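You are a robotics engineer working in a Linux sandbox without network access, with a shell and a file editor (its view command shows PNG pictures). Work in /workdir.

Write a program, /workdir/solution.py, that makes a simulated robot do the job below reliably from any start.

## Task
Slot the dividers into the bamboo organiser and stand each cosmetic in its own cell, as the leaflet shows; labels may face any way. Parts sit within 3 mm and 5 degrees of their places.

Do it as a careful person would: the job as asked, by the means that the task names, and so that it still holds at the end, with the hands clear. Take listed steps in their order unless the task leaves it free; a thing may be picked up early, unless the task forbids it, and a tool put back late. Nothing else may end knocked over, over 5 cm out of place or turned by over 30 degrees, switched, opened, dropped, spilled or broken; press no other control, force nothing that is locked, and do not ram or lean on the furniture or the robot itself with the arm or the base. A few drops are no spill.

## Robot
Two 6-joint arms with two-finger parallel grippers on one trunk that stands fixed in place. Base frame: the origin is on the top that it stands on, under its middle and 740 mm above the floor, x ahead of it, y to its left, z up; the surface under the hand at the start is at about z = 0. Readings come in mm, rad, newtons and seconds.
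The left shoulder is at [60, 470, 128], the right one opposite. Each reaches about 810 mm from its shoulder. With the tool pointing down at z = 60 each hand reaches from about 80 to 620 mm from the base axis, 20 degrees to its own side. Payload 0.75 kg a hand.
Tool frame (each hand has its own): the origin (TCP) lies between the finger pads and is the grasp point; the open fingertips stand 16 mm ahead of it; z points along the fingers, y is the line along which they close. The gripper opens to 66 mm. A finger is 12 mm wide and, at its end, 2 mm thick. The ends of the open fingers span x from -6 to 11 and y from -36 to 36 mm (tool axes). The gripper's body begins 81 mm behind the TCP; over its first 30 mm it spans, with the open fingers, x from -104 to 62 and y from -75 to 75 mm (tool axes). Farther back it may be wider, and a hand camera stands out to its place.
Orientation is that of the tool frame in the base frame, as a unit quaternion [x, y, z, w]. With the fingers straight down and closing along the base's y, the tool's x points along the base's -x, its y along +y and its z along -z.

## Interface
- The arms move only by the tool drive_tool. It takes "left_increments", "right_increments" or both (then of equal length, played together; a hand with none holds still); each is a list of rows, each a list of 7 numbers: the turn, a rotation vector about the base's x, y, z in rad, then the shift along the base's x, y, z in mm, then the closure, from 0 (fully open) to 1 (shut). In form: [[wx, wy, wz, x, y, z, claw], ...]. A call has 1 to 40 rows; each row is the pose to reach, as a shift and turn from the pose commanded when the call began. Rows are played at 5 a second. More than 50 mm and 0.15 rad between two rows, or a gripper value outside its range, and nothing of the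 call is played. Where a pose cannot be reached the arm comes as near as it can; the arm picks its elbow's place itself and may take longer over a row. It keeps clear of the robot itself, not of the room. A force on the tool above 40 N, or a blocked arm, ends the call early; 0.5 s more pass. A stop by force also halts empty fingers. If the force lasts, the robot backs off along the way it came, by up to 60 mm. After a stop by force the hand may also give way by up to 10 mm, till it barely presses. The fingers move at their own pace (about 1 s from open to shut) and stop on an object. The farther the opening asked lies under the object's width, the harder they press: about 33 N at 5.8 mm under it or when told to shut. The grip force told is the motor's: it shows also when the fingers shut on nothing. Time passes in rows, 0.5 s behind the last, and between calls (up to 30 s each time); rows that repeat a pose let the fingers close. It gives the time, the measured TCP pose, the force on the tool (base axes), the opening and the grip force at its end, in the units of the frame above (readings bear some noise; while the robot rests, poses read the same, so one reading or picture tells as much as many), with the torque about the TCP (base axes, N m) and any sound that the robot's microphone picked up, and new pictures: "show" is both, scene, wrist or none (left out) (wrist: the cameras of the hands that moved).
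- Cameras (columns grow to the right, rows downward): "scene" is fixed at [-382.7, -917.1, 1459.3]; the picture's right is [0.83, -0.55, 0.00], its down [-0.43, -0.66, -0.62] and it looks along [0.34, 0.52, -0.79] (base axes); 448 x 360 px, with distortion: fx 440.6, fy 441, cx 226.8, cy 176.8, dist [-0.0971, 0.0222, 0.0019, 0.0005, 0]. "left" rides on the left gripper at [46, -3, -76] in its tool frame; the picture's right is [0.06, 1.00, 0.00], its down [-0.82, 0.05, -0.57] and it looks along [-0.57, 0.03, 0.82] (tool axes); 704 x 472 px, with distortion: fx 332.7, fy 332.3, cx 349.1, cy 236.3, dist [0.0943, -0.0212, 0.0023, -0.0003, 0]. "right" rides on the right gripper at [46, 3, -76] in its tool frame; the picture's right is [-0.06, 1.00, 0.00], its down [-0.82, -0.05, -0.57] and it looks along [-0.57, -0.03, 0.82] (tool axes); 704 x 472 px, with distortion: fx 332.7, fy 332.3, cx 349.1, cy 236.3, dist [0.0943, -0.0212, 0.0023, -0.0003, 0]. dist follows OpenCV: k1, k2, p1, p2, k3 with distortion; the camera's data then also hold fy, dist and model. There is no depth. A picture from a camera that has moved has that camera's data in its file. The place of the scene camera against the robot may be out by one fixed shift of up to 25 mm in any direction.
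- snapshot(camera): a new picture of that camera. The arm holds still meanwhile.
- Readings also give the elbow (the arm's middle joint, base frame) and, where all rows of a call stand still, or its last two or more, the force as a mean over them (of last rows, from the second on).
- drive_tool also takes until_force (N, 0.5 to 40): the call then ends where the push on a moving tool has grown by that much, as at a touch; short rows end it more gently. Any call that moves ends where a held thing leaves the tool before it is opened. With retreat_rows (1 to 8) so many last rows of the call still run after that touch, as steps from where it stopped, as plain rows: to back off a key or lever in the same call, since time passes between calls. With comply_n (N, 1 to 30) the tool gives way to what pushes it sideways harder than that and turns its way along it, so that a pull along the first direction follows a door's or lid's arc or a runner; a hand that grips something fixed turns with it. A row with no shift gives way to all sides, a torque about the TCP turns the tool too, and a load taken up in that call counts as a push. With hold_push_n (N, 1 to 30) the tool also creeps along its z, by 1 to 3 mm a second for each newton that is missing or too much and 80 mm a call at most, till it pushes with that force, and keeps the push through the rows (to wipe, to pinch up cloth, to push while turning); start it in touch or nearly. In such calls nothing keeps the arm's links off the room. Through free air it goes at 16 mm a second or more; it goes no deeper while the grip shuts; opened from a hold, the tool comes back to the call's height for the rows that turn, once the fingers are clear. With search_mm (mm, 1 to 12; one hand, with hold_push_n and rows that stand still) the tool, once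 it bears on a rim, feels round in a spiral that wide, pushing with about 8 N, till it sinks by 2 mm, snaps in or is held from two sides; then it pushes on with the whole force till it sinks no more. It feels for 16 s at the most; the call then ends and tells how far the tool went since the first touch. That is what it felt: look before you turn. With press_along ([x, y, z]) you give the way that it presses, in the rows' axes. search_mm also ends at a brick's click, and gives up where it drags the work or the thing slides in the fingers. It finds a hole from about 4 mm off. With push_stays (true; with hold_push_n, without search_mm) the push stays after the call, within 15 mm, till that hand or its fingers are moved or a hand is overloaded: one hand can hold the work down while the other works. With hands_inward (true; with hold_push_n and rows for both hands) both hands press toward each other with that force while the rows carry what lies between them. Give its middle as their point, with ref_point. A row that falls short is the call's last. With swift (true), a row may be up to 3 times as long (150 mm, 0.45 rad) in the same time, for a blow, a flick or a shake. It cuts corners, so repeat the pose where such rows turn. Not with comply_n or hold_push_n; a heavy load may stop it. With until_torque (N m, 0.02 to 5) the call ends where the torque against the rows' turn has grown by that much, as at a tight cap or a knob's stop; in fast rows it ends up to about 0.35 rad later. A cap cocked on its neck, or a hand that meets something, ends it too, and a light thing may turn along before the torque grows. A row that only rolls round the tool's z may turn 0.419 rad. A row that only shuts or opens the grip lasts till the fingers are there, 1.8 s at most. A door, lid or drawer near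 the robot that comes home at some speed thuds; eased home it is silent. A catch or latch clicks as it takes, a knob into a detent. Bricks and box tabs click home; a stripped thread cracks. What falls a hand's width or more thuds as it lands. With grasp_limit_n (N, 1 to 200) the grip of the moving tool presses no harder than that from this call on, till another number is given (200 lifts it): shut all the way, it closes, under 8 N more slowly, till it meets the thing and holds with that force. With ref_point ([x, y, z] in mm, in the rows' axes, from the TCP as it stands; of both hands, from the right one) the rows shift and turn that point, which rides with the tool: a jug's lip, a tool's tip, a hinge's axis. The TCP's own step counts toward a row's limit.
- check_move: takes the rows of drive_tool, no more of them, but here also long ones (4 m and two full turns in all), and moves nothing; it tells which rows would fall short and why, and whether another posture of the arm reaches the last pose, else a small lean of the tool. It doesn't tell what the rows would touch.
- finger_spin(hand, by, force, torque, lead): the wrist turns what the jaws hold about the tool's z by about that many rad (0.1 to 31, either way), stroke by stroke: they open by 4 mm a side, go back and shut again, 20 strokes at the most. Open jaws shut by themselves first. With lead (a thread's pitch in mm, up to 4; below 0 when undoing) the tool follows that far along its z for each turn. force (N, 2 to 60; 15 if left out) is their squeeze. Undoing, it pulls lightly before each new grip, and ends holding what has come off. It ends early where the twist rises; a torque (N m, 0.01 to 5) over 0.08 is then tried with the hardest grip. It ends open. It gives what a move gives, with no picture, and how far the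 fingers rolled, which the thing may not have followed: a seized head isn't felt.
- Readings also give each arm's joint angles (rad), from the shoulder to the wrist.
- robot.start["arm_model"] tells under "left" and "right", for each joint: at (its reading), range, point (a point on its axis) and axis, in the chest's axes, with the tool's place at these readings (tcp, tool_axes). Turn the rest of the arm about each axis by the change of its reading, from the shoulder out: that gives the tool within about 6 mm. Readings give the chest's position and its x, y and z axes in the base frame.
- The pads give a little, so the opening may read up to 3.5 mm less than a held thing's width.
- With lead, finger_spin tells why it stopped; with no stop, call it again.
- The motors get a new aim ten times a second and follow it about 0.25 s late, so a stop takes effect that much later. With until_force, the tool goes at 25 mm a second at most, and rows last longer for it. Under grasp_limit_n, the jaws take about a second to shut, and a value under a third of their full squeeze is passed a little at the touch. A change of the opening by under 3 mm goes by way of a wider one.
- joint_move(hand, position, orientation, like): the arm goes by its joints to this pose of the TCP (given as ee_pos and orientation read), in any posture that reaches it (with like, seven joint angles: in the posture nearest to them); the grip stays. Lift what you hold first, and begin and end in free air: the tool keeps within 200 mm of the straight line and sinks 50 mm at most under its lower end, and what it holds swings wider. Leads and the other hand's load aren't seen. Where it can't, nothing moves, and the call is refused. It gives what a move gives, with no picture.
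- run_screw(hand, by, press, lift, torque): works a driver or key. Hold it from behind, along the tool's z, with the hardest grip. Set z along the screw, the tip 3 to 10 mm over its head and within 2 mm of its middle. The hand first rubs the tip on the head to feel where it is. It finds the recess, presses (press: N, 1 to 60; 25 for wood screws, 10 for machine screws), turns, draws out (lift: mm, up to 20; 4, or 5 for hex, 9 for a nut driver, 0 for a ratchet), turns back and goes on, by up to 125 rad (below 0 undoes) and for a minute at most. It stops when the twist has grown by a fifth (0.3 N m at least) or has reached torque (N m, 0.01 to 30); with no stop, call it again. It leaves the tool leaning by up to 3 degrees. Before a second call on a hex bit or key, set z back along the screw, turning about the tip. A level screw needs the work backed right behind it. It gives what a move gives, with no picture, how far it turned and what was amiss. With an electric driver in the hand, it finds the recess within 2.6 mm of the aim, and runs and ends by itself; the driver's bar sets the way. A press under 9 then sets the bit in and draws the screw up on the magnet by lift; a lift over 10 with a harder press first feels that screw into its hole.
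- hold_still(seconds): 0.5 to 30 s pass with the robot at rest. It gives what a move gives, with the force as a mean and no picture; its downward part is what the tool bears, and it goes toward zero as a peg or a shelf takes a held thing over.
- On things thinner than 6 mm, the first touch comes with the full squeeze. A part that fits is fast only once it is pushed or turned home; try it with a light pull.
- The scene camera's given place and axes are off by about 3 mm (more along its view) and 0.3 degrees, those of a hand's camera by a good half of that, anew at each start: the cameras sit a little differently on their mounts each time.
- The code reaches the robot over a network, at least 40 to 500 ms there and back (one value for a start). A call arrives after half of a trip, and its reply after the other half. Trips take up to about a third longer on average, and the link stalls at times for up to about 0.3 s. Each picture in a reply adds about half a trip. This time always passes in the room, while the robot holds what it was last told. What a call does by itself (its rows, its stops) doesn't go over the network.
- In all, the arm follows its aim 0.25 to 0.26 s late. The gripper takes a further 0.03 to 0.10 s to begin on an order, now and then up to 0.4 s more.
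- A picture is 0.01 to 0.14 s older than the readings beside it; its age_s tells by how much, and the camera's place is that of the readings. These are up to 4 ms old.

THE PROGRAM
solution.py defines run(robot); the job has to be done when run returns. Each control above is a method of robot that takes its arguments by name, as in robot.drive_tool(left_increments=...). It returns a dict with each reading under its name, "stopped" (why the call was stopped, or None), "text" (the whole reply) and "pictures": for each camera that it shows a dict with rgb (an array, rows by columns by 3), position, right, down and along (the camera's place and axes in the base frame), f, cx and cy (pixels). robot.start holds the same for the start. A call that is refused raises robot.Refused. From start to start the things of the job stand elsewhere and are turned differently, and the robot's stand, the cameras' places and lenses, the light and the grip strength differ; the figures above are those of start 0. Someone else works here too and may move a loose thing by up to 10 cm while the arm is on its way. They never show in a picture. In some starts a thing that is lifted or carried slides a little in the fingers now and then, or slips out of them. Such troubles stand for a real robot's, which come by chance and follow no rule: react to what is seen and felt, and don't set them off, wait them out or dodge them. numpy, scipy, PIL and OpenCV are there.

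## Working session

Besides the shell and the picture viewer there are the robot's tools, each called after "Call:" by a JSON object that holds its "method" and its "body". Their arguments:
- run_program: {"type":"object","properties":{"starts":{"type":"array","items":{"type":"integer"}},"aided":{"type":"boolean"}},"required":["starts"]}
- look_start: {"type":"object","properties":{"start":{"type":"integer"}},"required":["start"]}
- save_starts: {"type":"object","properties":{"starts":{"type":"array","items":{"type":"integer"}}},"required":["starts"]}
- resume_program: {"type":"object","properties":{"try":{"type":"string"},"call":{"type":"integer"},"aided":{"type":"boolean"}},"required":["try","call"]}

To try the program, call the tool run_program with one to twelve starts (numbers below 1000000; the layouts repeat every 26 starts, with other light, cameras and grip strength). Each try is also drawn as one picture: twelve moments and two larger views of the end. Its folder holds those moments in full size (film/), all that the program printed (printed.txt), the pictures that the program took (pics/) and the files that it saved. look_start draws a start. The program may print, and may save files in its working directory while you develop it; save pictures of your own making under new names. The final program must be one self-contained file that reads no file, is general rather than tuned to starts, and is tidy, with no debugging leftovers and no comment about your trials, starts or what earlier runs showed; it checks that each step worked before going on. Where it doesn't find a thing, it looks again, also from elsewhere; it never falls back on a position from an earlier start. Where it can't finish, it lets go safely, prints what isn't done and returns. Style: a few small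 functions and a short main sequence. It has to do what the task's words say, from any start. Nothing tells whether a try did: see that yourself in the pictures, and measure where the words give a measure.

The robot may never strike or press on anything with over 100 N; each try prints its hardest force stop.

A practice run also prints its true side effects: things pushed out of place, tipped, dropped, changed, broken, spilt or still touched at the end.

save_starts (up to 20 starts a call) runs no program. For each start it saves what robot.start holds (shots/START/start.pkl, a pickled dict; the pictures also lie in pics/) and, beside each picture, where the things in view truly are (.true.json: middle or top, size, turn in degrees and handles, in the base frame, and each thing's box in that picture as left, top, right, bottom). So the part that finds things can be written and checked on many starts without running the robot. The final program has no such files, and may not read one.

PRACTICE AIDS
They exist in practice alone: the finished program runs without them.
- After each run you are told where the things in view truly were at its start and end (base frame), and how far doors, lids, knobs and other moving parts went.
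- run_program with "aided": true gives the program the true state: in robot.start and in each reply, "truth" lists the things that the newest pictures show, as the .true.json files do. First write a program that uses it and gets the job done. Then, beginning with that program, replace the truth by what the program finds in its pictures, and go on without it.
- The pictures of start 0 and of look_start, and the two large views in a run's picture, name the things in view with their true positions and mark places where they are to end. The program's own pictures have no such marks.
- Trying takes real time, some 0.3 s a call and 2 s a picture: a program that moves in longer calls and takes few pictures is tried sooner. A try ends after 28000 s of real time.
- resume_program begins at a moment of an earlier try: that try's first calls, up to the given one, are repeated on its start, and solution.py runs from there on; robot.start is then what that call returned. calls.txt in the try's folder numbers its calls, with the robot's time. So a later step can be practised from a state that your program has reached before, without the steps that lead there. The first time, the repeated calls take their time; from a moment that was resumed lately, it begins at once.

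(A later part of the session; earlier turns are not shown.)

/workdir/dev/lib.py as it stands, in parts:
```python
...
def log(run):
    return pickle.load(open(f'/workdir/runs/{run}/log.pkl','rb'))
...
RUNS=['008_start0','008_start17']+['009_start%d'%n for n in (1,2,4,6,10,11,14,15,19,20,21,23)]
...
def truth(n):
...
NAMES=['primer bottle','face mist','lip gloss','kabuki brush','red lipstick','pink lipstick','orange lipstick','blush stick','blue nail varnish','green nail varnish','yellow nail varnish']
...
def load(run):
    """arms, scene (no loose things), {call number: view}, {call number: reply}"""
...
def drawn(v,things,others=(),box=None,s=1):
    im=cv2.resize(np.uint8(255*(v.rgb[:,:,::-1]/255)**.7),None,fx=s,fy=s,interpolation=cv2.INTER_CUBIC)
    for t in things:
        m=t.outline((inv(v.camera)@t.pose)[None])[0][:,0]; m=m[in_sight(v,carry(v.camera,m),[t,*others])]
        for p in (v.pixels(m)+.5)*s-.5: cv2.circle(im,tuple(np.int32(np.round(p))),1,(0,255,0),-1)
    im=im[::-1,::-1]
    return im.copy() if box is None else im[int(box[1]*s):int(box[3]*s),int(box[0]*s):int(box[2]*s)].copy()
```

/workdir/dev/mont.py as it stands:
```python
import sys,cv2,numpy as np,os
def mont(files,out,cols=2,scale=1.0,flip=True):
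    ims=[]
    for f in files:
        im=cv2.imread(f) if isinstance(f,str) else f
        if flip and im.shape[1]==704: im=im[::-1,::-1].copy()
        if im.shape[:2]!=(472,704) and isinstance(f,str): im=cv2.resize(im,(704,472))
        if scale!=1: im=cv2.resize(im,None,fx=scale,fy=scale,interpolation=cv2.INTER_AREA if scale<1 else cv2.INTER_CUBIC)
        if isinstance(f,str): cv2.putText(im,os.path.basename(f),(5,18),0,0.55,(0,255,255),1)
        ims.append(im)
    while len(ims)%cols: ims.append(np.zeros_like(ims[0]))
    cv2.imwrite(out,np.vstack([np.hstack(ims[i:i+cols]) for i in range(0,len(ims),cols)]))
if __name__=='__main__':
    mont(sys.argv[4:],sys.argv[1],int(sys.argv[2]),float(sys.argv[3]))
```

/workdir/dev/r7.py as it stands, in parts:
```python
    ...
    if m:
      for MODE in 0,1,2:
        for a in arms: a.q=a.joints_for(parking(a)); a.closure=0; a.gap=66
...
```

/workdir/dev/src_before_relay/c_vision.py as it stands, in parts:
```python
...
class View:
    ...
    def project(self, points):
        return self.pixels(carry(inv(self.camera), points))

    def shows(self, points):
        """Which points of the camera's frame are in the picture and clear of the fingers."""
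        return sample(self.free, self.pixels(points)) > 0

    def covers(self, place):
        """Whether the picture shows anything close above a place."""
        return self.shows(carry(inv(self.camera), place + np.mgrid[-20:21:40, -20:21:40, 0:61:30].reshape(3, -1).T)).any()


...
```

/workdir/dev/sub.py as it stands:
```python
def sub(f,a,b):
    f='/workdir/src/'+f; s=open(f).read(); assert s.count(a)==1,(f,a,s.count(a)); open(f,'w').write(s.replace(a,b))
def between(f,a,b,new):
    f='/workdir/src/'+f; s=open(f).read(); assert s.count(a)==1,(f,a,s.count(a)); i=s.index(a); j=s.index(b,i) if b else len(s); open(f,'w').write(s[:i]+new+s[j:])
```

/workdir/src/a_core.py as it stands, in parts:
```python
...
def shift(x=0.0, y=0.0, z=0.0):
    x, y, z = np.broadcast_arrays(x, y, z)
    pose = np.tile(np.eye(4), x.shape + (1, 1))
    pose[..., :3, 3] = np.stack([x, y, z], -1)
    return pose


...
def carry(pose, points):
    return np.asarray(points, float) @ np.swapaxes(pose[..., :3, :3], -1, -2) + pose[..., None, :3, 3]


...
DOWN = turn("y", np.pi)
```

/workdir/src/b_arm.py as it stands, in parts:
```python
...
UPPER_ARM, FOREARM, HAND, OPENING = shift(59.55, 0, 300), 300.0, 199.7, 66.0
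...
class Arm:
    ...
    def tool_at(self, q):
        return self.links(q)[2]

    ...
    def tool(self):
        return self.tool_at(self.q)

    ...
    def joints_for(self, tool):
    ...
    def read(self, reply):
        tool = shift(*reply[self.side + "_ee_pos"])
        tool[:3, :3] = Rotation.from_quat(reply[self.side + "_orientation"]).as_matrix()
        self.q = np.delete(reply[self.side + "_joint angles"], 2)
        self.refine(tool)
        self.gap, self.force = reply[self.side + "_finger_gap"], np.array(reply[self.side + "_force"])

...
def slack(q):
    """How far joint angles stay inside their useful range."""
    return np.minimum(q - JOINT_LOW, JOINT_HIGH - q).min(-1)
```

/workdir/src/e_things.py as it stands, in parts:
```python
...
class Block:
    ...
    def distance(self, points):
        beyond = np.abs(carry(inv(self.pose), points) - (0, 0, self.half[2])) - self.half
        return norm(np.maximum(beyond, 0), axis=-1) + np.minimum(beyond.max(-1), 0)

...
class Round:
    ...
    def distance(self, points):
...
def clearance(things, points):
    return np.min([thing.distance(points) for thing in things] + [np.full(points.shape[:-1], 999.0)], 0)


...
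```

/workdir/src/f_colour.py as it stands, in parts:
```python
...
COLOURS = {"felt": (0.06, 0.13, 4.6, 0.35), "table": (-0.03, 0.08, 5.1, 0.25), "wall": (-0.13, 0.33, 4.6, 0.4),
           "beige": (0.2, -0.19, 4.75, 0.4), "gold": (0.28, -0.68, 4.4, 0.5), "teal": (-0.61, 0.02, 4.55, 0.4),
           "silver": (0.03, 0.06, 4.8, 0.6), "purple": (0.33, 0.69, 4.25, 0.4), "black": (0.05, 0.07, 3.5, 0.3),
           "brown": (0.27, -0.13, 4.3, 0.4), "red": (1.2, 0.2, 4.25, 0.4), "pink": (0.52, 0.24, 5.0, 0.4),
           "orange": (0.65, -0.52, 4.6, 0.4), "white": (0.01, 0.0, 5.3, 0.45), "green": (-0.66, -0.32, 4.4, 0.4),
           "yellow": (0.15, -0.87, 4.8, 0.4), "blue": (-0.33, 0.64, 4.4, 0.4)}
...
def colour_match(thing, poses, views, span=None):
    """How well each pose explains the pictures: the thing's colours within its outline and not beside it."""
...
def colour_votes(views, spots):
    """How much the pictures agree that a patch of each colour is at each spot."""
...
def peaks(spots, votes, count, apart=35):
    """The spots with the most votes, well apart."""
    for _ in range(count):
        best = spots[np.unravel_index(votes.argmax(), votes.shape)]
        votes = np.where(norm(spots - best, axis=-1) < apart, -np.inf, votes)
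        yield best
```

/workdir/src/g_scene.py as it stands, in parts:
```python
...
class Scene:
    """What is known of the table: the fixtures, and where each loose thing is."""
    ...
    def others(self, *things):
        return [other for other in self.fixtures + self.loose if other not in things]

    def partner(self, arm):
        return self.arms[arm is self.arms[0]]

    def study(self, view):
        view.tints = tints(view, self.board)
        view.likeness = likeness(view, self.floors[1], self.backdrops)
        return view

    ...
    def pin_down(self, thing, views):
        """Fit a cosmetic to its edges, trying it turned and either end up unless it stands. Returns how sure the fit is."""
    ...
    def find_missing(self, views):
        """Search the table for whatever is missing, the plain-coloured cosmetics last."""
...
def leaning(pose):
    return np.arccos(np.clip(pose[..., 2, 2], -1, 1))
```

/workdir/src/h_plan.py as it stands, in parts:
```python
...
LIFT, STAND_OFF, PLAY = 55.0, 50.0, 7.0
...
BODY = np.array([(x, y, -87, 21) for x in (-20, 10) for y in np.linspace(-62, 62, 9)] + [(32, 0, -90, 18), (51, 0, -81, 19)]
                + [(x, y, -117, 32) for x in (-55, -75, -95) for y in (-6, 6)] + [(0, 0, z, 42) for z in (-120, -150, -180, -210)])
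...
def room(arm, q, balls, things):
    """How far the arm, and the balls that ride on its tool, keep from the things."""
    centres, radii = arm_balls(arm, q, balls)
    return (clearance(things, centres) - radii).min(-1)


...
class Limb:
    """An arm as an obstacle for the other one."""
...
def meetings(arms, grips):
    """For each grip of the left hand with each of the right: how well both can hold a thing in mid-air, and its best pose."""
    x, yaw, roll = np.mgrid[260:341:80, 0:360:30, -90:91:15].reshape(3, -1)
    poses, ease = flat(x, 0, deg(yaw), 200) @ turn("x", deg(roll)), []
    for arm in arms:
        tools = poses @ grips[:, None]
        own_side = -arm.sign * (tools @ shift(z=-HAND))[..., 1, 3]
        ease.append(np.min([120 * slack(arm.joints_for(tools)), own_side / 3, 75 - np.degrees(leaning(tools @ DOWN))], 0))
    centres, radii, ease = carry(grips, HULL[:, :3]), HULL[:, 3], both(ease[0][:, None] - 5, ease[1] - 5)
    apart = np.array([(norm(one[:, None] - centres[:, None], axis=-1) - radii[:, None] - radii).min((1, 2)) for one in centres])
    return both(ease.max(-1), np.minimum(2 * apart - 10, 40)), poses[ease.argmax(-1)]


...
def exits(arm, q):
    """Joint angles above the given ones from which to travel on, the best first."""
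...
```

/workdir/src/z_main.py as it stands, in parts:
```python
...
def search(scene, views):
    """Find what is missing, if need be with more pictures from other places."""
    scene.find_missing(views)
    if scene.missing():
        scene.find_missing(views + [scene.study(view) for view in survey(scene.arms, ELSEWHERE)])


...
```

```bash
cd /workdir; export OMP_NUM_THREADS=1 OPENBLAS_NUM_THREADS=1; cat > dev/r8.py <<'E'
src=open('/workdir/dev/r7.py').read().replace('for MODE in 0,1,2','for MODE in 0,').replace("rng=np","""
_route=lib.route
def rt(scene,arm,goal,balls,load=None):
    w=_route(scene,arm,goal,balls,load)
    if not w:
        p=scene.partner(arm); L=[Limb(p,p.q)]
        print('   fail',arm.side,load and load.name,'limb %.0f things %.0f'%(room(arm,goal,balls,L),room(arm,goal,balls,scene.others(load))),'slack %.2f'%slack(goal),goal,len(exits(arm,goal)),arm.tool_at(goal)[:3,2:].T.ravel(),p.tool[:3,2:].T.ravel(),'start %.0f'%room(arm,arm.q,balls,L))
    return w
lib.route=rt
rng=np""")
exec(src)
E
timeout 560 python dev/r8.py 1 6 > v/a.txt 2>&1 & timeout 560 python dev/r8.py 2 9 > v/b.txt 2>&1; wait; grep -h fail v/a.txt v/b.txt
```

```text
   fail right None limb 54 things 1 slack 0.39 [ 1.36 -0.1   1.79 -0.35  0.74 -0.99] 148 [  0.35   0.61  -0.71 193.1  -25.88 255.86] [ -0.35  -0.61  -0.71 297.03 -25.87 221.57] start 254
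   fail right None limb 47 things -30 slack 0.64 [ 1.64 -0.06  1.93 -1.14  0.99 -0.51] 148 [  0.71   0.5   -0.5  173.45 -41.94 241.94] [ -0.26  -0.68  -0.68 263.8   -4.52 220.93] start 278
   fail right None limb 54 things 1 slack 0.39 [ 1.36 -0.1   1.79 -0.35  0.74 -0.99] 148 [  0.35   0.61  -0.71 193.1  -25.88 255.86] [ -0.35  -0.61  -0.71 297.03 -25.87 221.57] start 254
   fail right None limb 54 things 1 slack 0.39 [ 1.36 -0.1   1.79 -0.35  0.74 -0.99] 148 [  0.35   0.61  -0.71 193.1  -25.88 255.86] [ -0.35  -0.61  -0.71 297.03 -25.87 221.57] start 254
   fail right None limb 54 things 1 slack 0.39 [ 1.36 -0.1   1.79 -0.35  0.74 -0.99] 148 [  0.35   0.61  -0.71 193.1  -25.88 255.86] [ -0.35  -0.61  -0.71 297.03 -25.87 221.57] start 254
   fail right None limb 47 things -30 slack 0.64 [ 1.64 -0.06  1.93 -1.14  0.99 -0.51] 148 [  0.71   0.5   -0.5  173.45 -41.94 241.94] [ -0.26  -0.68  -0.68 263.8   -4.52 220.93] start 278
```

```bash
cd /workdir; export OMP_NUM_THREADS=1 OPENBLAS_NUM_THREADS=1; python - <<'E'
import sys; sys.path.insert(0,'dev')
from sub import *
sub('h_plan.py','''        own_side = -arm.sign * (tools @ shift(z=-HAND))[..., 1, 3]
        ease.append(np.min([120 * slack(arm.joints_for(tools)), own_side / 3, 75 - np.degrees(leaning(tools @ DOWN))], 0))
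''','''        wrist = (tools @ shift(z=-HAND - STAND_OFF))[..., :2, 3]
        own_side, off_trunk = -arm.sign * wrist[..., 1] / 3.7, norm(wrist, axis=-1) - 135
        ease.append(np.min([120 * slack(arm.joints_for(tools)), own_side, off_trunk, 75 - np.degrees(leaning(tools @ DOWN))], 0))
''')
E
sed -i 's/for MODE in 0,1,2/for MODE in 0,1,2/' dev/r7.py
timeout 560 python dev/r8.py 1 20 > v/a.txt 2>&1 & timeout 560 python dev/r8.py 2 20 > v/b.txt 2>&1; wait; cat v/a.txt v/b.txt | cut -c1-200 | paste - - 
```

```text
   fail right None limb 54 things 1 slack 0.39 [ 1.36 -0.1   1.79 -0.35  0.74 -0.99] 148 [  0.35   0.61  -0.71 193.1  -25.88 255.86] [ -0.35  -0.61  -0.71 297.03 -25.87 221.57] start 254	0 209 370 28 False ['the right arm has no free way/down']
1 466 335 28 False ['ok']	2 490 324 27 False ['ok']
3 216 186 28 False ['ok']	   fail right None limb 312 things 130 slack 0.37 [ 0.28 -0.04  1.45 -0.01  1.76  0.37] 140 [  -0.   -0.   -1.  390. -370.  280.] [  0.43  -0.25  -0.87 269.94  46.22 225.11] start 71
4 489 280 16 True ['the right arm has no free way/down']	   fail right None limb 54 things 1 slack 0.39 [ 1.36 -0.1   1.79 -0.35  0.74 -0.99] 148 [  0.35   0.61  -0.71 193.1  -25.88 255.86] [ -0.35  -0.61  -0.71 297.03 -25.87 221.57] start 254
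5 227 349 26 False ['the right arm has no free way/down']	6 177 368 27 False ['ok']
7 167 115 None None []	8 157 86 None None []
9 157 324 None None []	10 161 318 None None []
11 174 113 28 False ['ok']	12 363 369 27 False ['ok']
13 379 140 27 False ['ok']	14 500 267 None None []
15 169 127 28 False ['ok']	16 179 146 28 False ['ok']
17 426 100 28 False ['ok']	18 252 352 15 True ['ok']
19 400 125 28 False ['ok']	0 189 93 24 False ['ok']
   fail right None limb 54 things 1 slack 0.39 [ 1.36 -0.1   1.79 -0.35  0.74 -0.99] 148 [  0.35   0.61  -0.71 193.1  -25.88 255.86] [ -0.35  -0.61  -0.71 297.03 -25.87 221.57] start 254	1 456 219 26 False ['the right arm has no free way/down']
2 164 284 25 False ['ok']	3 154 154 28 False ['ok']
   fail right None limb 54 things 1 slack 0.39 [ 1.36 -0.1   1.79 -0.35  0.74 -0.99] 148 [  0.35   0.61  -0.71 193.1  -25.88 255.86] [ -0.35  -0.61  -0.71 297.03 -25.87 221.57] start 254	4 314 161 27 False ['the right arm has no free way/down']
5 376 151 28 False ['ok']	6 435 80 27 False ['ok']
7 166 342 None None []	   fail right None limb 312 things 130 slack 0.37 [ 0.28 -0.04  1.45 -0.01  1.76  0.37] 140 [  -0.   -0.   -1.  390. -370.  280.] [  0.43  -0.25  -0.87 269.94  46.22 225.11] start 71
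8 488 295 16 True ['the right arm has no free way/down']	9 165 283 None None []
10 371 376 28 False ['ok']	11 454 206 21 False ['ok']
12 216 156 28 False ['ok']	13 429 176 28 False ['ok']
14 158 163 None None []	15 412 170 28 False ['ok']
16 351 159 24 False ['ok']	17 502 308 28 False ['ok']
18 489 321 25 False ['ok']	   fail right None limb 54 things 1 slack 0.39 [ 1.36 -0.1   1.79 -0.35  0.74 -0.99] 148 [  0.35   0.61  -0.71 193.1  -25.88 255.86] [ -0.35  -0.61  -0.71 297.03 -25.87 221.57] start 254
19 464 306 28 False ['the right arm has no free way/down']	
```

```bash
cd /workdir; export OMP_NUM_THREADS=1 OPENBLAS_NUM_THREADS=1; python - <<'E'
import sys; sys.path.insert(0,'dev')
from sub import *
sub('h_plan.py','''        wrist = (tools @ shift(z=-HAND - STAND_OFF))[..., :2, 3]
        own_side, off_trunk = -arm.sign * wrist[..., 1] / 3.7, norm(wrist, axis=-1) - 135
        ease.append(np.min([120 * slack(arm.joints_for(tools)), own_side, off_trunk, 75 - np.degrees(leaning(tools @ DOWN))], 0))
''','''        own_side = -arm.sign * (tools @ shift(z=-HAND))[..., 1, 3]
        off_trunk = (norm(carry(tools @ shift(z=-STAND_OFF), BODY[:, :3])[..., :2], axis=-1) - BODY[:, 3]).min(-1) - 65
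        ease.append(np.min([120 * slack(arm.joints_for(tools)), own_side / 3, off_trunk, 75 - np.degrees(leaning(tools @ DOWN))], 0))
''')
E
timeout 560 python dev/r8.py 1 20 > v/a.txt 2>&1 & timeout 560 python dev/r8.py 2 20 > v/b.txt 2>&1; wait; cat v/a.txt v/b.txt | cut -c1-200 | paste - - - -
```

```text
0 209 370 28 False ['ok']	1 466 335 28 False ['ok']	2 490 324 27 False ['ok']	3 216 186 28 False ['ok']
4 489 280 16 True ['ok']	5 227 349 26 False ['ok']	6 177 368 27 False ['ok']	7 167 115 None None []
8 157 86 None None []	9 157 324 None None []	10 161 318 None None []	11 174 113 28 False ['ok']
12 363 369 27 False ['ok']	13 379 140 27 False ['ok']	14 500 267 None None []	15 169 127 28 False ['ok']
16 179 146 28 False ['ok']	17 426 100 28 False ['ok']	18 252 352 15 True ['ok']	19 400 125 28 False ['ok']
0 189 93 24 False ['ok']	1 456 219 26 False ['ok']	2 164 284 25 False ['ok']	3 154 154 28 False ['ok']
4 314 161 27 False ['ok']	5 376 151 28 False ['ok']	6 435 80 27 False ['ok']	7 166 342 None None []
8 488 295 16 True ['ok']	9 165 283 None None []	10 371 376 28 False ['ok']	11 454 206 21 False ['ok']
12 216 156 28 False ['ok']	13 429 176 28 False ['ok']	14 158 163 None None []	15 412 170 28 False ['ok']
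16 351 159 24 False ['ok']	17 502 308 28 False ['ok']	18 489 321 25 False ['ok']	19 464 306 28 False ['ok']
```

```bash
cd /workdir; export OMP_NUM_THREADS=1 OPENBLAS_NUM_THREADS=1; cat > dev/r9.py <<'E'
from lib import *
d=log('022_start15')
for n in list(range(584,588))+list(range(701,705)):
    nm,a,r=d['calls'][n-1]; print(n,nm,len(a.get('right_increments',[])),r['clock'],r['right_ee_pos'],r['right_finger_gap'],r['stopped'] and r['stopped'][:30])
E
python dev/r9.py; grep -h "in hand" runs/01[789]_*/notes.txt runs/022*/notes.txt | python -c "
import sys,re,numpy as np
n=0
for l in sys.stdin:
    v=np.array(re.findall(r'\[([^\]]*)\]',l)[-1].split(),float); n+=1
    if np.abs(v[3:]).max()>4 or abs(v[1])>6: print(l.strip()[:150])
print(n)"
```

```text
584 drive_tool 9 1309.0 [570.4, -288.5, 60.9] 31.5 None
585 drive_tool 2 1310.5 [571.6, -288.4, 60.9] 16.0 None
586 drive_tool 10 1313.5 [570.2, -289.5, 113.9] 0.0 stopped in row 10 (right hand)
587 drive_tool 2 1314.7 [571.8, -289.3, 114.1] 8.0 None
701 drive_tool 4 1613.6 [486.4, -324.0, 72.5] 31.9 None
702 drive_tool 2 1614.8 [486.2, -323.6, 72.5] 16.1 None
703 drive_tool 10 1617.5 [485.2, -324.7, 128.6] 0.0 stopped in row 10 (right hand)
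704 drive_tool 2 1618.7 [484.4, -324.2, 128.5] 8.0 None
[48] in hand long divider [0.78] 0.49 [-0.16 -2.58  0.21  0.01  0.01 10.26] 3.10
[79] in hand long divider [0.8] 0.41 [-0.2  -6.    0.35  0.45  0.03  6.37] 3.10
[434] in hand green nail varnish [0.42 0.55] 0.46 [-0.22 -0.83 -0.07 -1.29  0.45  6.41] 15.40
[440] in hand green nail varnish [0.58 0.6 ] 0.46 [ 0.09 -6.29  0.04 -4.28 -0.2   9.83] 15.40
[443] in hand orange lipstick [0.45 0.63] 0.50 105 [-0.09 -7.85  0.    2.2   0.57  3.31] 21.10
[269] in hand face mist [0.71 0.71] 0.39 66 [-0.15 -0.3   0.07  5.55 -0.21 15.69] 19.80
[678] in hand green nail varnish [0.55 0.75] 0.44 35 [ 0.09  0.82  0.02 -2.65 -0.22 11.2 ] 15.20
[685] in hand green nail varnish [0.84 0.75] 0.59 4 [ 0.54 -0.26  0.09 -2.91 -0.4  10.47] 15.40
[49] in hand long divider [0.72] 0.38 2 [ 0.05 -7.76 -0.02  0.29  0.05  4.34] 2.70
[329] in hand kabuki brush [0.47 0.42] 0.41 105 [-0.14 -6.53 -0.01  1.03 -0.33 -2.32] 32.10
[462] in hand blush stick [0.72 0.82] 0.77 1 [-0.05  0.28 -0.02 -1.65  0.04  6.18] 27.40
521
```

```bash
cd /workdir; export OMP_NUM_THREADS=1 OPENBLAS_NUM_THREADS=1; cat > dev/r10.py <<'E'
"""first-survey regression: r10.py tag part"""
from lib import *
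import time
runs=sorted(os.path.basename(p) for p in glob.glob('/workdir/runs/0[12][1278]_start*') if os.path.basename(p)[:3] in('017','018','021','022'))[int(sys.argv[2])::2]
for run in runs:
    t0=time.time(); arms,S,V,R=load(run); S.find_missing(S.first); n=int(run.split('start')[1]); T=truth(n%26); out=[]
    for t,name in zip(S.things[5:],NAMES):
        if t not in S.loose: out.append('MISS'); continue
        e=norm((t.pose@shift(z=t.height/2))[:3,3]-T[name]['centre']) if name in T else -1
        out.append('%.0f%s'%(e,'/%.0f'%np.degrees(leaning(t.pose)) if leaning(t.pose)>.01 else ''))
    pickle.dump([t.pose for t in S.things],open(f'/workdir/runs/{run}/found_{sys.argv[1]}.pkl','wb'))
    print(run,*out,'%.0fs'%(time.time()-t0),flush=True)
E
timeout 570 python dev/r10.py a 0 > v/a.txt 2>&1 & timeout 570 python dev/r10.py a 1 > v/b.txt 2>&1; wait; cat v/a.txt v/b.txt | sort
```

```text
017_start0 2 2 2 2 2 2 2 2 2/92 2 2 9s
017_start14 3 4/90 5 6 4 5 4 6 5 6 4 9s
017_start17 2 2 3 3 2 3 3 3 4/58 3 4/51 10s
017_start2 6 7 5 4/50 7 5 6 5 6 3 5 10s
017_start3 3 4 4 5 4 5 4 4 3 3 4 7s
017_start5 3 2 3 2 3 4 3 2 3 2 2 7s
018_start26 2 2 2 2 1 2 2 2 2/91 2 2 12s
018_start27 -1 4 3 5 3 24/89 4 5 4 2 3 7s
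018_start30 8 10 8 8 9 7 8 9 8 9/91 7 7s
018_start32 3 3 3 2 3/39 2 2 3 3 3 3 8s
018_start34 1 1 0 2 0 0 0 0 0 1 0 7s
018_start36 3 1 2 2 3 2 1 2 2 1/92 1 8s
018_start37 6 5 4 4 4 5 5 6 5 5 4/93 8s
018_start38 3 4 3 3 3 3 3 3 3 3 3 7s
018_start45 5/90 6 6 7 6 6 7 6 6 6 6 7s
018_start46 2 3 2 3 3 3/92 3 2 2 2/91 3 7s
018_start47 -1 -1 4 4 3 2 2 2/90 3 1 3 6s
018_start49 4 4 5 5 4 4/91 5 3 6 4 3/91 8s
021_start100 5 8 4 4 7 8 8 3 6 5 5 5s
021_start101 4 4 5 5 4 4/91 4 2 6 4 2/91 7s
021_start102 4 3 3 4 4 3 3 3 3 2 3 6s
021_start103 1 2 2 2 2 2 2 2 2 0 1 5s
021_start104 2 2 2 2 1 2 2 2 2/91 3 2 6s
021_start105 -1 5 4 6 4 3/91 5 5 4 2 3 5s
021_start106 7 8 6 MISS 7 5 7 5 6 4 5 17s
021_start107 2 4 3 4 3 4 3 3 3 3 3 7s
022_start15 1 2 1 3 1 2/91 -1/91 1/90 2 1 2 11s
022_start53 -1 5 4 6 4 3/91 5 5 4 2 3 7s
022_start60 2 0 1 2 1 1 1 1 1 1 1 7s
022_start75 4 3 5 5 4 3/91 4 2 5 4 2/90 8s
```

```bash
cd /workdir; export OMP_NUM_THREADS=1 OPENBLAS_NUM_THREADS=1; grep -nE "missing|pin kabuki" runs/021_start106/notes.txt | head -40 | cut -c1-80 | paste - - - ; grep -nE "pin pink|MOVE pink|confirm pink" runs/018_start27/notes.txt runs/020_start27/notes.txt | cut -c1-200
cat > dev/r11.py <<'E'
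from lib import *
from mont import mont
ims=[]
for run,k in ('021_start106',8),('018_start27',10):
    arms,S,V,R=load(run); S.find_missing(S.first); t=S.things[k]; T=truth(int(run.split('start')[1])%26)[NAMES[k-5]]; print(T['centre'],(t.pose@shift(z=t.height/2))[:3,2:].T)
    vs=[v for v in S.first if v.shows(carry(inv(v.camera),[T['centre']]))[0]]
    for v in vs[:6]:
        cx,cy=np.array([704,472])-v.project(np.array([T['centre']]))[0]; x0,y0=np.clip(cx-75,0,554),np.clip(cy-75,0,322)
        ims.append(cv2.resize(drawn(v,[t],S.others(t),(x0,y0,x0+150,y0+150),1.7),(255,255)))
    ims+=[ims[0]*0]*(-len(ims)%6)
mont(ims,'/workdir/v/p.png',6,1,False)
E
python dev/r11.py
```

```text
30:[36] pin kabuki brush 1 0.53 0.00	34:[36] pin kabuki brush 3 0.40 0.00	36:[36] pin kabuki brush 1 0.19 0.00
52:[36] pin kabuki brush 15 0.51 0.00	54:[36] pin kabuki brush 1 0.31 0.00	62:[36] pin kabuki brush 7 0.52 0.00
64:[36] pin kabuki brush 1 0.22 0.00	80:[36] pin kabuki brush 15 0.50 0.00	82:[36] pin kabuki brush 1 0.22 0.01
113:[36] pin kabuki brush 30 0.16 0.02	114:[36] pin kabuki brush 1 0.16 0.00	130:[36] pin kabuki brush 15 0.46 0.00
132:[36] pin kabuki brush 1 0.14 0.01	163:[36] pin kabuki brush 30 0.20 0.00	165:[36] pin kabuki brush 1 0.26 0.00
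194:[36] pin kabuki brush 28 0.41 0.00	197:[36] missing ['kabuki brush']	199:[61] pin kabuki brush 1 0.51 0.00
222:[61] pin kabuki brush 22 0.36 0.00	224:[61] pin kabuki brush 1 0.19 0.00	228:[61] pin kabuki brush 3 0.40 0.00
230:[61] pin kabuki brush 1 0.13 0.00	240:[61] pin kabuki brush 9 0.64 0.00	242:[61] pin kabuki brush 1 0.16 0.00
258:[61] pin kabuki brush 15 0.57 0.00	259:[61] pin kabuki brush 1 0.16 0.00	277:[61] pin kabuki brush 17 0.22 0.00
279:[61] pin kabuki brush 1 0.21 0.00	310:[61] pin kabuki brush 30 0.19 0.00	312:[61] pin kabuki brush 1 0.14 0.00
329:[61] pin kabuki brush 16 0.43 0.00	331:[61] pin kabuki brush 1 0.09 0.00	358:[61] pin kabuki brush 26 0.42 0.00
359:[61] missing ['kabuki brush']	437:[159] pin kabuki brush 1 0.49 0.00	453:[159] pin kabuki brush 15 0.46 0.00
455:[159] pin kabuki brush 1 0.12 0.11	468:[159] pin kabuki brush 12 0.54 0.00	470:[159] pin kabuki brush 1 0.26 0.00
482:[159] pin kabuki brush 11 0.46 0.00		
runs/018_start27/notes.txt:18:[36] pin pink lipstick 1 0.37 0.00
runs/018_start27/notes.txt:25:[36] pin pink lipstick 6 0.90 0.00
runs/018_start27/notes.txt:302:[339] MOVE pink lipstick right 29.07 [ 280.5  -449.04   10.19] [341.07  43.16  16.  ] [88.74 38.76 50.  ]
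runs/018_start27/notes.txt:304:[342] confirm pink lipstick 0.84 0.84 [ 2.25 -0.02 -0.13 -0.8   0.41 -1.25]
runs/018_start27/notes.txt:319:[356] confirm pink lipstick 0.60 0.60 [-0.    0.   -0.   -0.87  0.48  0.  ]
runs/018_start27/notes.txt:409:[491] confirm pink lipstick 0.68 0.68 [ 0.   -0.   -0.    0.46 -0.63  0.  ]
runs/018_start27/notes.txt:427:[532] confirm pink lipstick 0.71 0.71 [ 0.   -0.    0.   -0.06  0.02  0.  ]
runs/018_start27/notes.txt:445:[573] confirm pink lipstick 0.67 0.67 [ 0.    0.    0.   -0.08 -0.01  0.  ]
runs/018_start27/notes.txt:463:[614] confirm pink lipstick 0.70 0.70 [ 0.    0.    0.   -0.15 -0.08  0.  ]
[446.0, -379.0, 40.0] [[   0.     -0.      1.  ]
 [ 447.46 -399.42   44.35]]
[283.0, -387.0, 11.0] [[   0.01    1.      0.02]
 [ 280.81 -411.25   11.02]]
```

View /workdir/v/p.png

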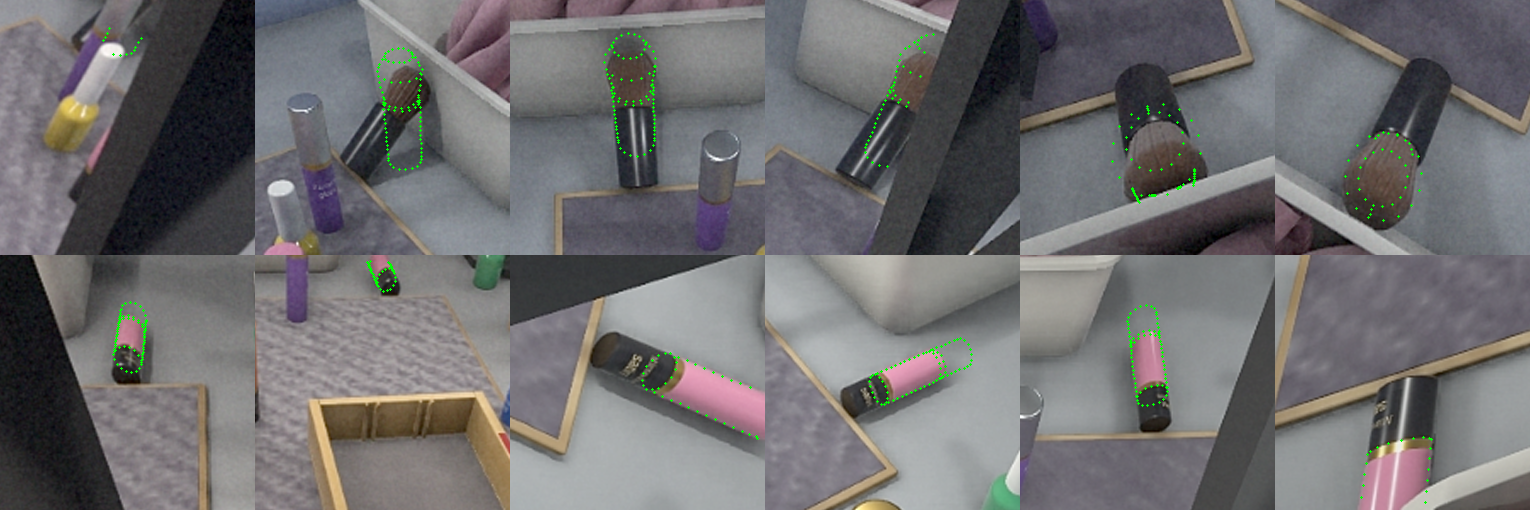

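```bash
cd /workdir; export OMP_NUM_THREADS=1 OPENBLAS_NUM_THREADS=1; ls runs | tr '\n' ' '; python - <<'E'
import sys; sys.path.insert(0,'dev')
from lib import *
print(truth(2)['kabuki brush']); print(truth(1)['pink lipstick'])
for n in range(26):
    T=truth(n); print(n,[k for k in NAMES if k not in T],end='; ')
E
cat > dev/r12.py <<'E'
from lib import *
import lib
arms,S,V,R=load('021_start106'); S.find_missing(S.first); t=S.things[8]
ref=pickle.load(open('/workdir/runs/017_start2/found_a.pkl','rb'))[8]; a2,S2,_,_=load('017_start2'); ref=S.board@inv(S2.board)@ref
near=[v for v in S.first if v.covers(ref[:3,3])]
t.pose=ref; print(ref[:3,2:].T, 'match',colour_match(t,ref[None],near),'pin',S.pin_down(t,near),t.pose[:3,2:].T,colour_match(t,t.pose[None],near))
spots = np.moveaxis(np.mgrid[20:680:6.0, -540:480:6, 12:100:8], 0, -1)
votes = colour_votes(S.first, spots) * (clearance(S.others(), spots) > 3)[..., None]
for c in 'black','brown':
    v=votes[...,list(COLOURS).index(c)]; print(c,'true',v[t.distance(spots)<0].max())
    for p in peaks(spots[:,:,:6],v[:,:,:6],8): print('  ',p,v[(spots==p).all(-1)])
E
python dev/r12.py
```

```text
002_start1 004_start0 005_start0 005_start12 006_start12 007_start0 007_start17 008_start0 008_start17 009_start1 009_start10 009_start11 009_start14 009_start15 009_start19 009_start2 009_start20 009_start21 009_start23 009_start4 009_start6 010_start0 010_start2 011_start0 012_start0 012_start3 012_start5 013_start0 013_start3 013_start5 014_start0 014_start3 015_start0 015_start3 015_start5 015_start7 016_start0 016_start14 016_start15 016_start17 016_start2 016_start5 017_start0 017_start14 017_start17 017_start2 017_start3 017_start5 018_start26 018_start27 018_start30 018_start32 018_start34 018_start36 018_start37 018_start38 018_start45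 018_start46 018_start47 018_start49 019_start0 020_start27 021_start100 021_start101 021_start102 021_start103 021_start104 021_start105 021_start106 021_start107 022_start15 022_start53 022_start60 022_start75 {'name': 'kabuki brush', 'centre': [446.0, -379.0, 40.0], 'size': [34.0, 34.0, 91.0], 'yaw': 51.0, 'tilt': 50, 'foot_top_z': [-7.0, 87.0]}
{'name': 'pink lipstick', 'centre': [283.0, -387.0, 11.0], 'size': [22.0, 22.0, 76.0], 'yaw': 179.0, 'tilt': 90, 'foot_top_z': [-5.0, 27.0]}
0 []; 1 ['primer bottle']; 2 []; 3 []; 4 []; 5 []; 6 []; 7 ['primer bottle']; 8 []; 9 []; 10 []; 11 []; 12 []; 13 []; 14 []; 15 ['orange lipstick']; 16 ['primer bottle']; 17 []; 18 []; 19 []; 20 []; 21 ['primer bottle', 'face mist']; 22 []; 23 []; 24 []; 25 []; [[  -0.     -0.77    0.64]
 [ 448.31 -349.57   11.85]] match [0.39] pin 0.9338721418414104 [[  -0.     -0.77    0.64]
 [ 448.42 -348.93   11.25]] [0.4]
black true 39.7
   [ 140. -438.   28.] [84.37]
   [ 122. -414.   52.] [79.76]
   [140. 384.  12.] [69.33]
   [ 140. -474.   20.] [58.]
   [104. 282.  52.] [46.95]
   [ 104. -414.   20.] [46.6]
   [ 98. 318.  36.] [46.55]
   [ 194. -456.   44.] [45.8]
brown true 114.54285539899554
   [ 482. -126.   28.] [120.92]
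   [ 440. -396.   52.] [114.54]
   [476. 228.  52.] [95.23]
   [ 506. -150.   12.] [88.67]
   [416. 300.  28.] [79.47]
   [470. 300.  28.] [75.63]
   [428. 222.  52.] [74.44]
   [362. 288.  28.] [69.27]
```

```bash
cd /workdir; export OMP_NUM_THREADS=1 OPENBLAS_NUM_THREADS=1; cp -r src dev/src_022; cat > dev/r10.py <<'E'
"""first-survey regression: r10.py part [filter] [spoil seed]"""
from lib import *
import lib,time,re
runs=sorted(r for r in os.listdir('/workdir/runs') if int(r[:3])>=15 and os.path.exists(f'/workdir/runs/{r}/log.pkl') and re.search(sys.argv[2] if len(sys.argv)>2 else '',r))
HARD=0,1,2,4,6,10,11,14,15,17,19,20,21,23
seen=set(); keep=[]
for r in runs:
    n=int(r.split('start')[1])
    if n not in seen: keep.append(r); seen.add(n)
keep+=[r for r in RUNS if int(r.split('start')[1]) not in seen and len(sys.argv)<3 or len(sys.argv)>2 and sys.argv[2]=='' and int(r.split('start')[1]) not in seen]
keep.sort(key=lambda r:int(r.split('start')[1])%26)
SUR={}; _f=Scene.find_cosmetic
def f(s,t,*a): SUR[t.name]=_f(s,t,*a); return SUR[t.name]
Scene.find_cosmetic=f
for run in keep[int(sys.argv[1])::2]:
    t0=time.time(); arms,S,V,R=load(run); n=int(run.split('start')[1]); T=truth(n%26); out=[]
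    if len(sys.argv)>3:
        rng=np.random.default_rng([n,int(sys.argv[3])]); gain=rng.uniform(.6,1.15)*rng.uniform(.93,1.07,3); blur=rng.uniform(.3,.9); noise=rng.uniform(1,4)
        for v in S.first: v.rgb=np.float32(np.clip(cv2.GaussianBlur(v.rgb,(0,0),blur)*gain+rng.normal(0,noise,v.rgb.shape),0,255)); S.study(v)
    S.find_missing(S.first)
    E={name:(t.pose@shift(z=t.height/2))[:3,3]-T[name]['centre'] for t,name in zip(S.things[5:],NAMES) if name in T}; m=np.median(list(E.values()),0); low=9
    for t,name in zip(S.things[5:],NAMES):
        e=norm(E[name]-m) if name in E else -1; bad=e>6.5 or t not in S.loose or name in T and abs(np.degrees(leaning(t.pose))-T[name].get('tilt',0))>10
        if bad or leaning(t.pose)>.01: out.append('%s%s %.0f (%.0f,%.0f) %.2f'%('**MISS ' if t not in S.loose else '**BAD '*bad,name[:4],e,np.degrees(leaning(t.pose)),np.degrees(np.arctan2(t.pose[1,2],t.pose[0,2])),SUR[t.name]))
        else: low=min(low,SUR[t.name])
    print('%02d'%(n%26),n,'%.2f'%low,*out,'%.0fs'%(time.time()-t0),flush=True)
E
cat > dev/both.sh <<'E'
export OMP_NUM_THREADS=1 OPENBLAS_NUM_THREADS=1
s=$1; shift; timeout 570 python dev/$s 0 "$@" > v/a.txt 2>&1 & timeout 570 python dev/$s 1 "$@" > v/b.txt 2>&1; wait; sort v/a.txt v/b.txt
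E
bash dev/both.sh r10.py
```

```text
                                                                                                               ~~~~~~~~^~~~
                                                                                                               ~~~~~~~~^~~~
    if bad or leaning(t.pose)>.01: out.append('%s%s %.0f (%.0f,%.0f) %.2f'%('**MISS ' if t not in S.loose else '**BAD '*bad,name[:4],e,np.degrees(leaning(t.pose)),np.degrees(np.arctan2(t.pose[1,2],t.pose[0,2])),SUR[t.name]))
    if bad or leaning(t.pose)>.01: out.append('%s%s %.0f (%.0f,%.0f) %.2f'%('**MISS ' if t not in S.loose else '**BAD '*bad,name[:4],e,np.degrees(leaning(t.pose)),np.degrees(np.arctan2(t.pose[1,2],t.pose[0,2])),SUR[t.name]))
  File "/workdir/dev/r10.py", line 24, in <module>
  File "/workdir/dev/r10.py", line 24, in <module>
Traceback (most recent call last):
Traceback (most recent call last):
TypeError: can't multiply sequence by non-int of type 'numpy.bool'
TypeError: can't multiply sequence by non-int of type 'numpy.bool'
```

```bash
cd /workdir; sed -i "s/'\*\*BAD '\*bad/'**BAD '*int(bad)/" dev/r10.py; bash dev/both.sh r10.py
```

```text
00 0 0.99 blue 1 (91,179) 1.03 9s
00 104 1.05 blue 1 (91,179) 0.99 8s
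00 26 0.90 blue 1 (91,179) 1.02 14s
01 1 0.98 pink 2 (91,-90) 1.16 8s
01 105 1.00 pink 1 (91,-91) 1.19 7s
01 27 1.03 **BAD pink 26 (89,90) 0.90 9s
01 53 1.00 pink 1 (91,-90) 1.18 8s
02 106 1.03 **MISS kabu 17 (0,-34) 0.53 17s
02 2 0.92 kabu 2 (50,-90) 0.91 11s
03 107 0.96 7s
03 3 0.92 8s
04 30 0.91 gree 3 (91,-177) 1.07 8s
04 4 0.91 gree 2 (91,-177) 1.09 8s
05 5 0.95 7s
06 32 0.95 red  1 (39,1) 0.98 9s
06 6 0.98 red  1 (39,1) 0.94 9s
07 7 1.05 9s
08 34 1.01 8s
08 60 1.01 8s
10 10 0.88 gree 1 (92,179) 1.05 17s
10 36 1.00 gree 1 (92,179) 1.08 9s
11 11 0.99 yell 1 (93,-111) 1.05 9s
11 37 0.94 yell 1 (93,-111) 1.05 9s
12 38 1.00 8s
14 14 1.05 face 1 (90,-180) 1.10 10s
15 15 0.96 pink 2 (91,-179) 1.12 oran -1 (91,178) 1.18 blus 1 (90,-91) 1.10 8s
17 17 1.02 blue 1 (57,-88) 1.06 yell 1 (51,-85) 1.03 11s
19 19 0.98 prim 0 (90,-91) 1.30 8s
19 45 1.07 prim 1 (90,-91) 1.28 8s
20 20 0.96 pink 3 (91,-173) 1.05 gree 2 (92,169) 1.15 9s
20 46 0.94 pink 2 (92,-173) 1.04 gree 1 (91,169) 1.13 8s
21 21 0.97 blus 2 (91,177) 1.10 9s
21 47 1.00 blus 1 (90,177) 1.16 8s
22 100 0.96 7s
23 101 0.99 pink 1 (91,-178) 1.18 yell 2 (91,174) 1.04 8s
23 23 1.02 pink 1 (92,-179) 1.11 yell 2 (90,175) 1.02 10s
23 49 1.01 pink 1 (91,-178) 1.16 yell 2 (91,174) 1.04 10s
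23 75 0.98 pink 1 (91,-178) 1.18 yell 1 (90,175) 1.04 8s
24 102 0.99 7s
25 103 0.91 7s
```

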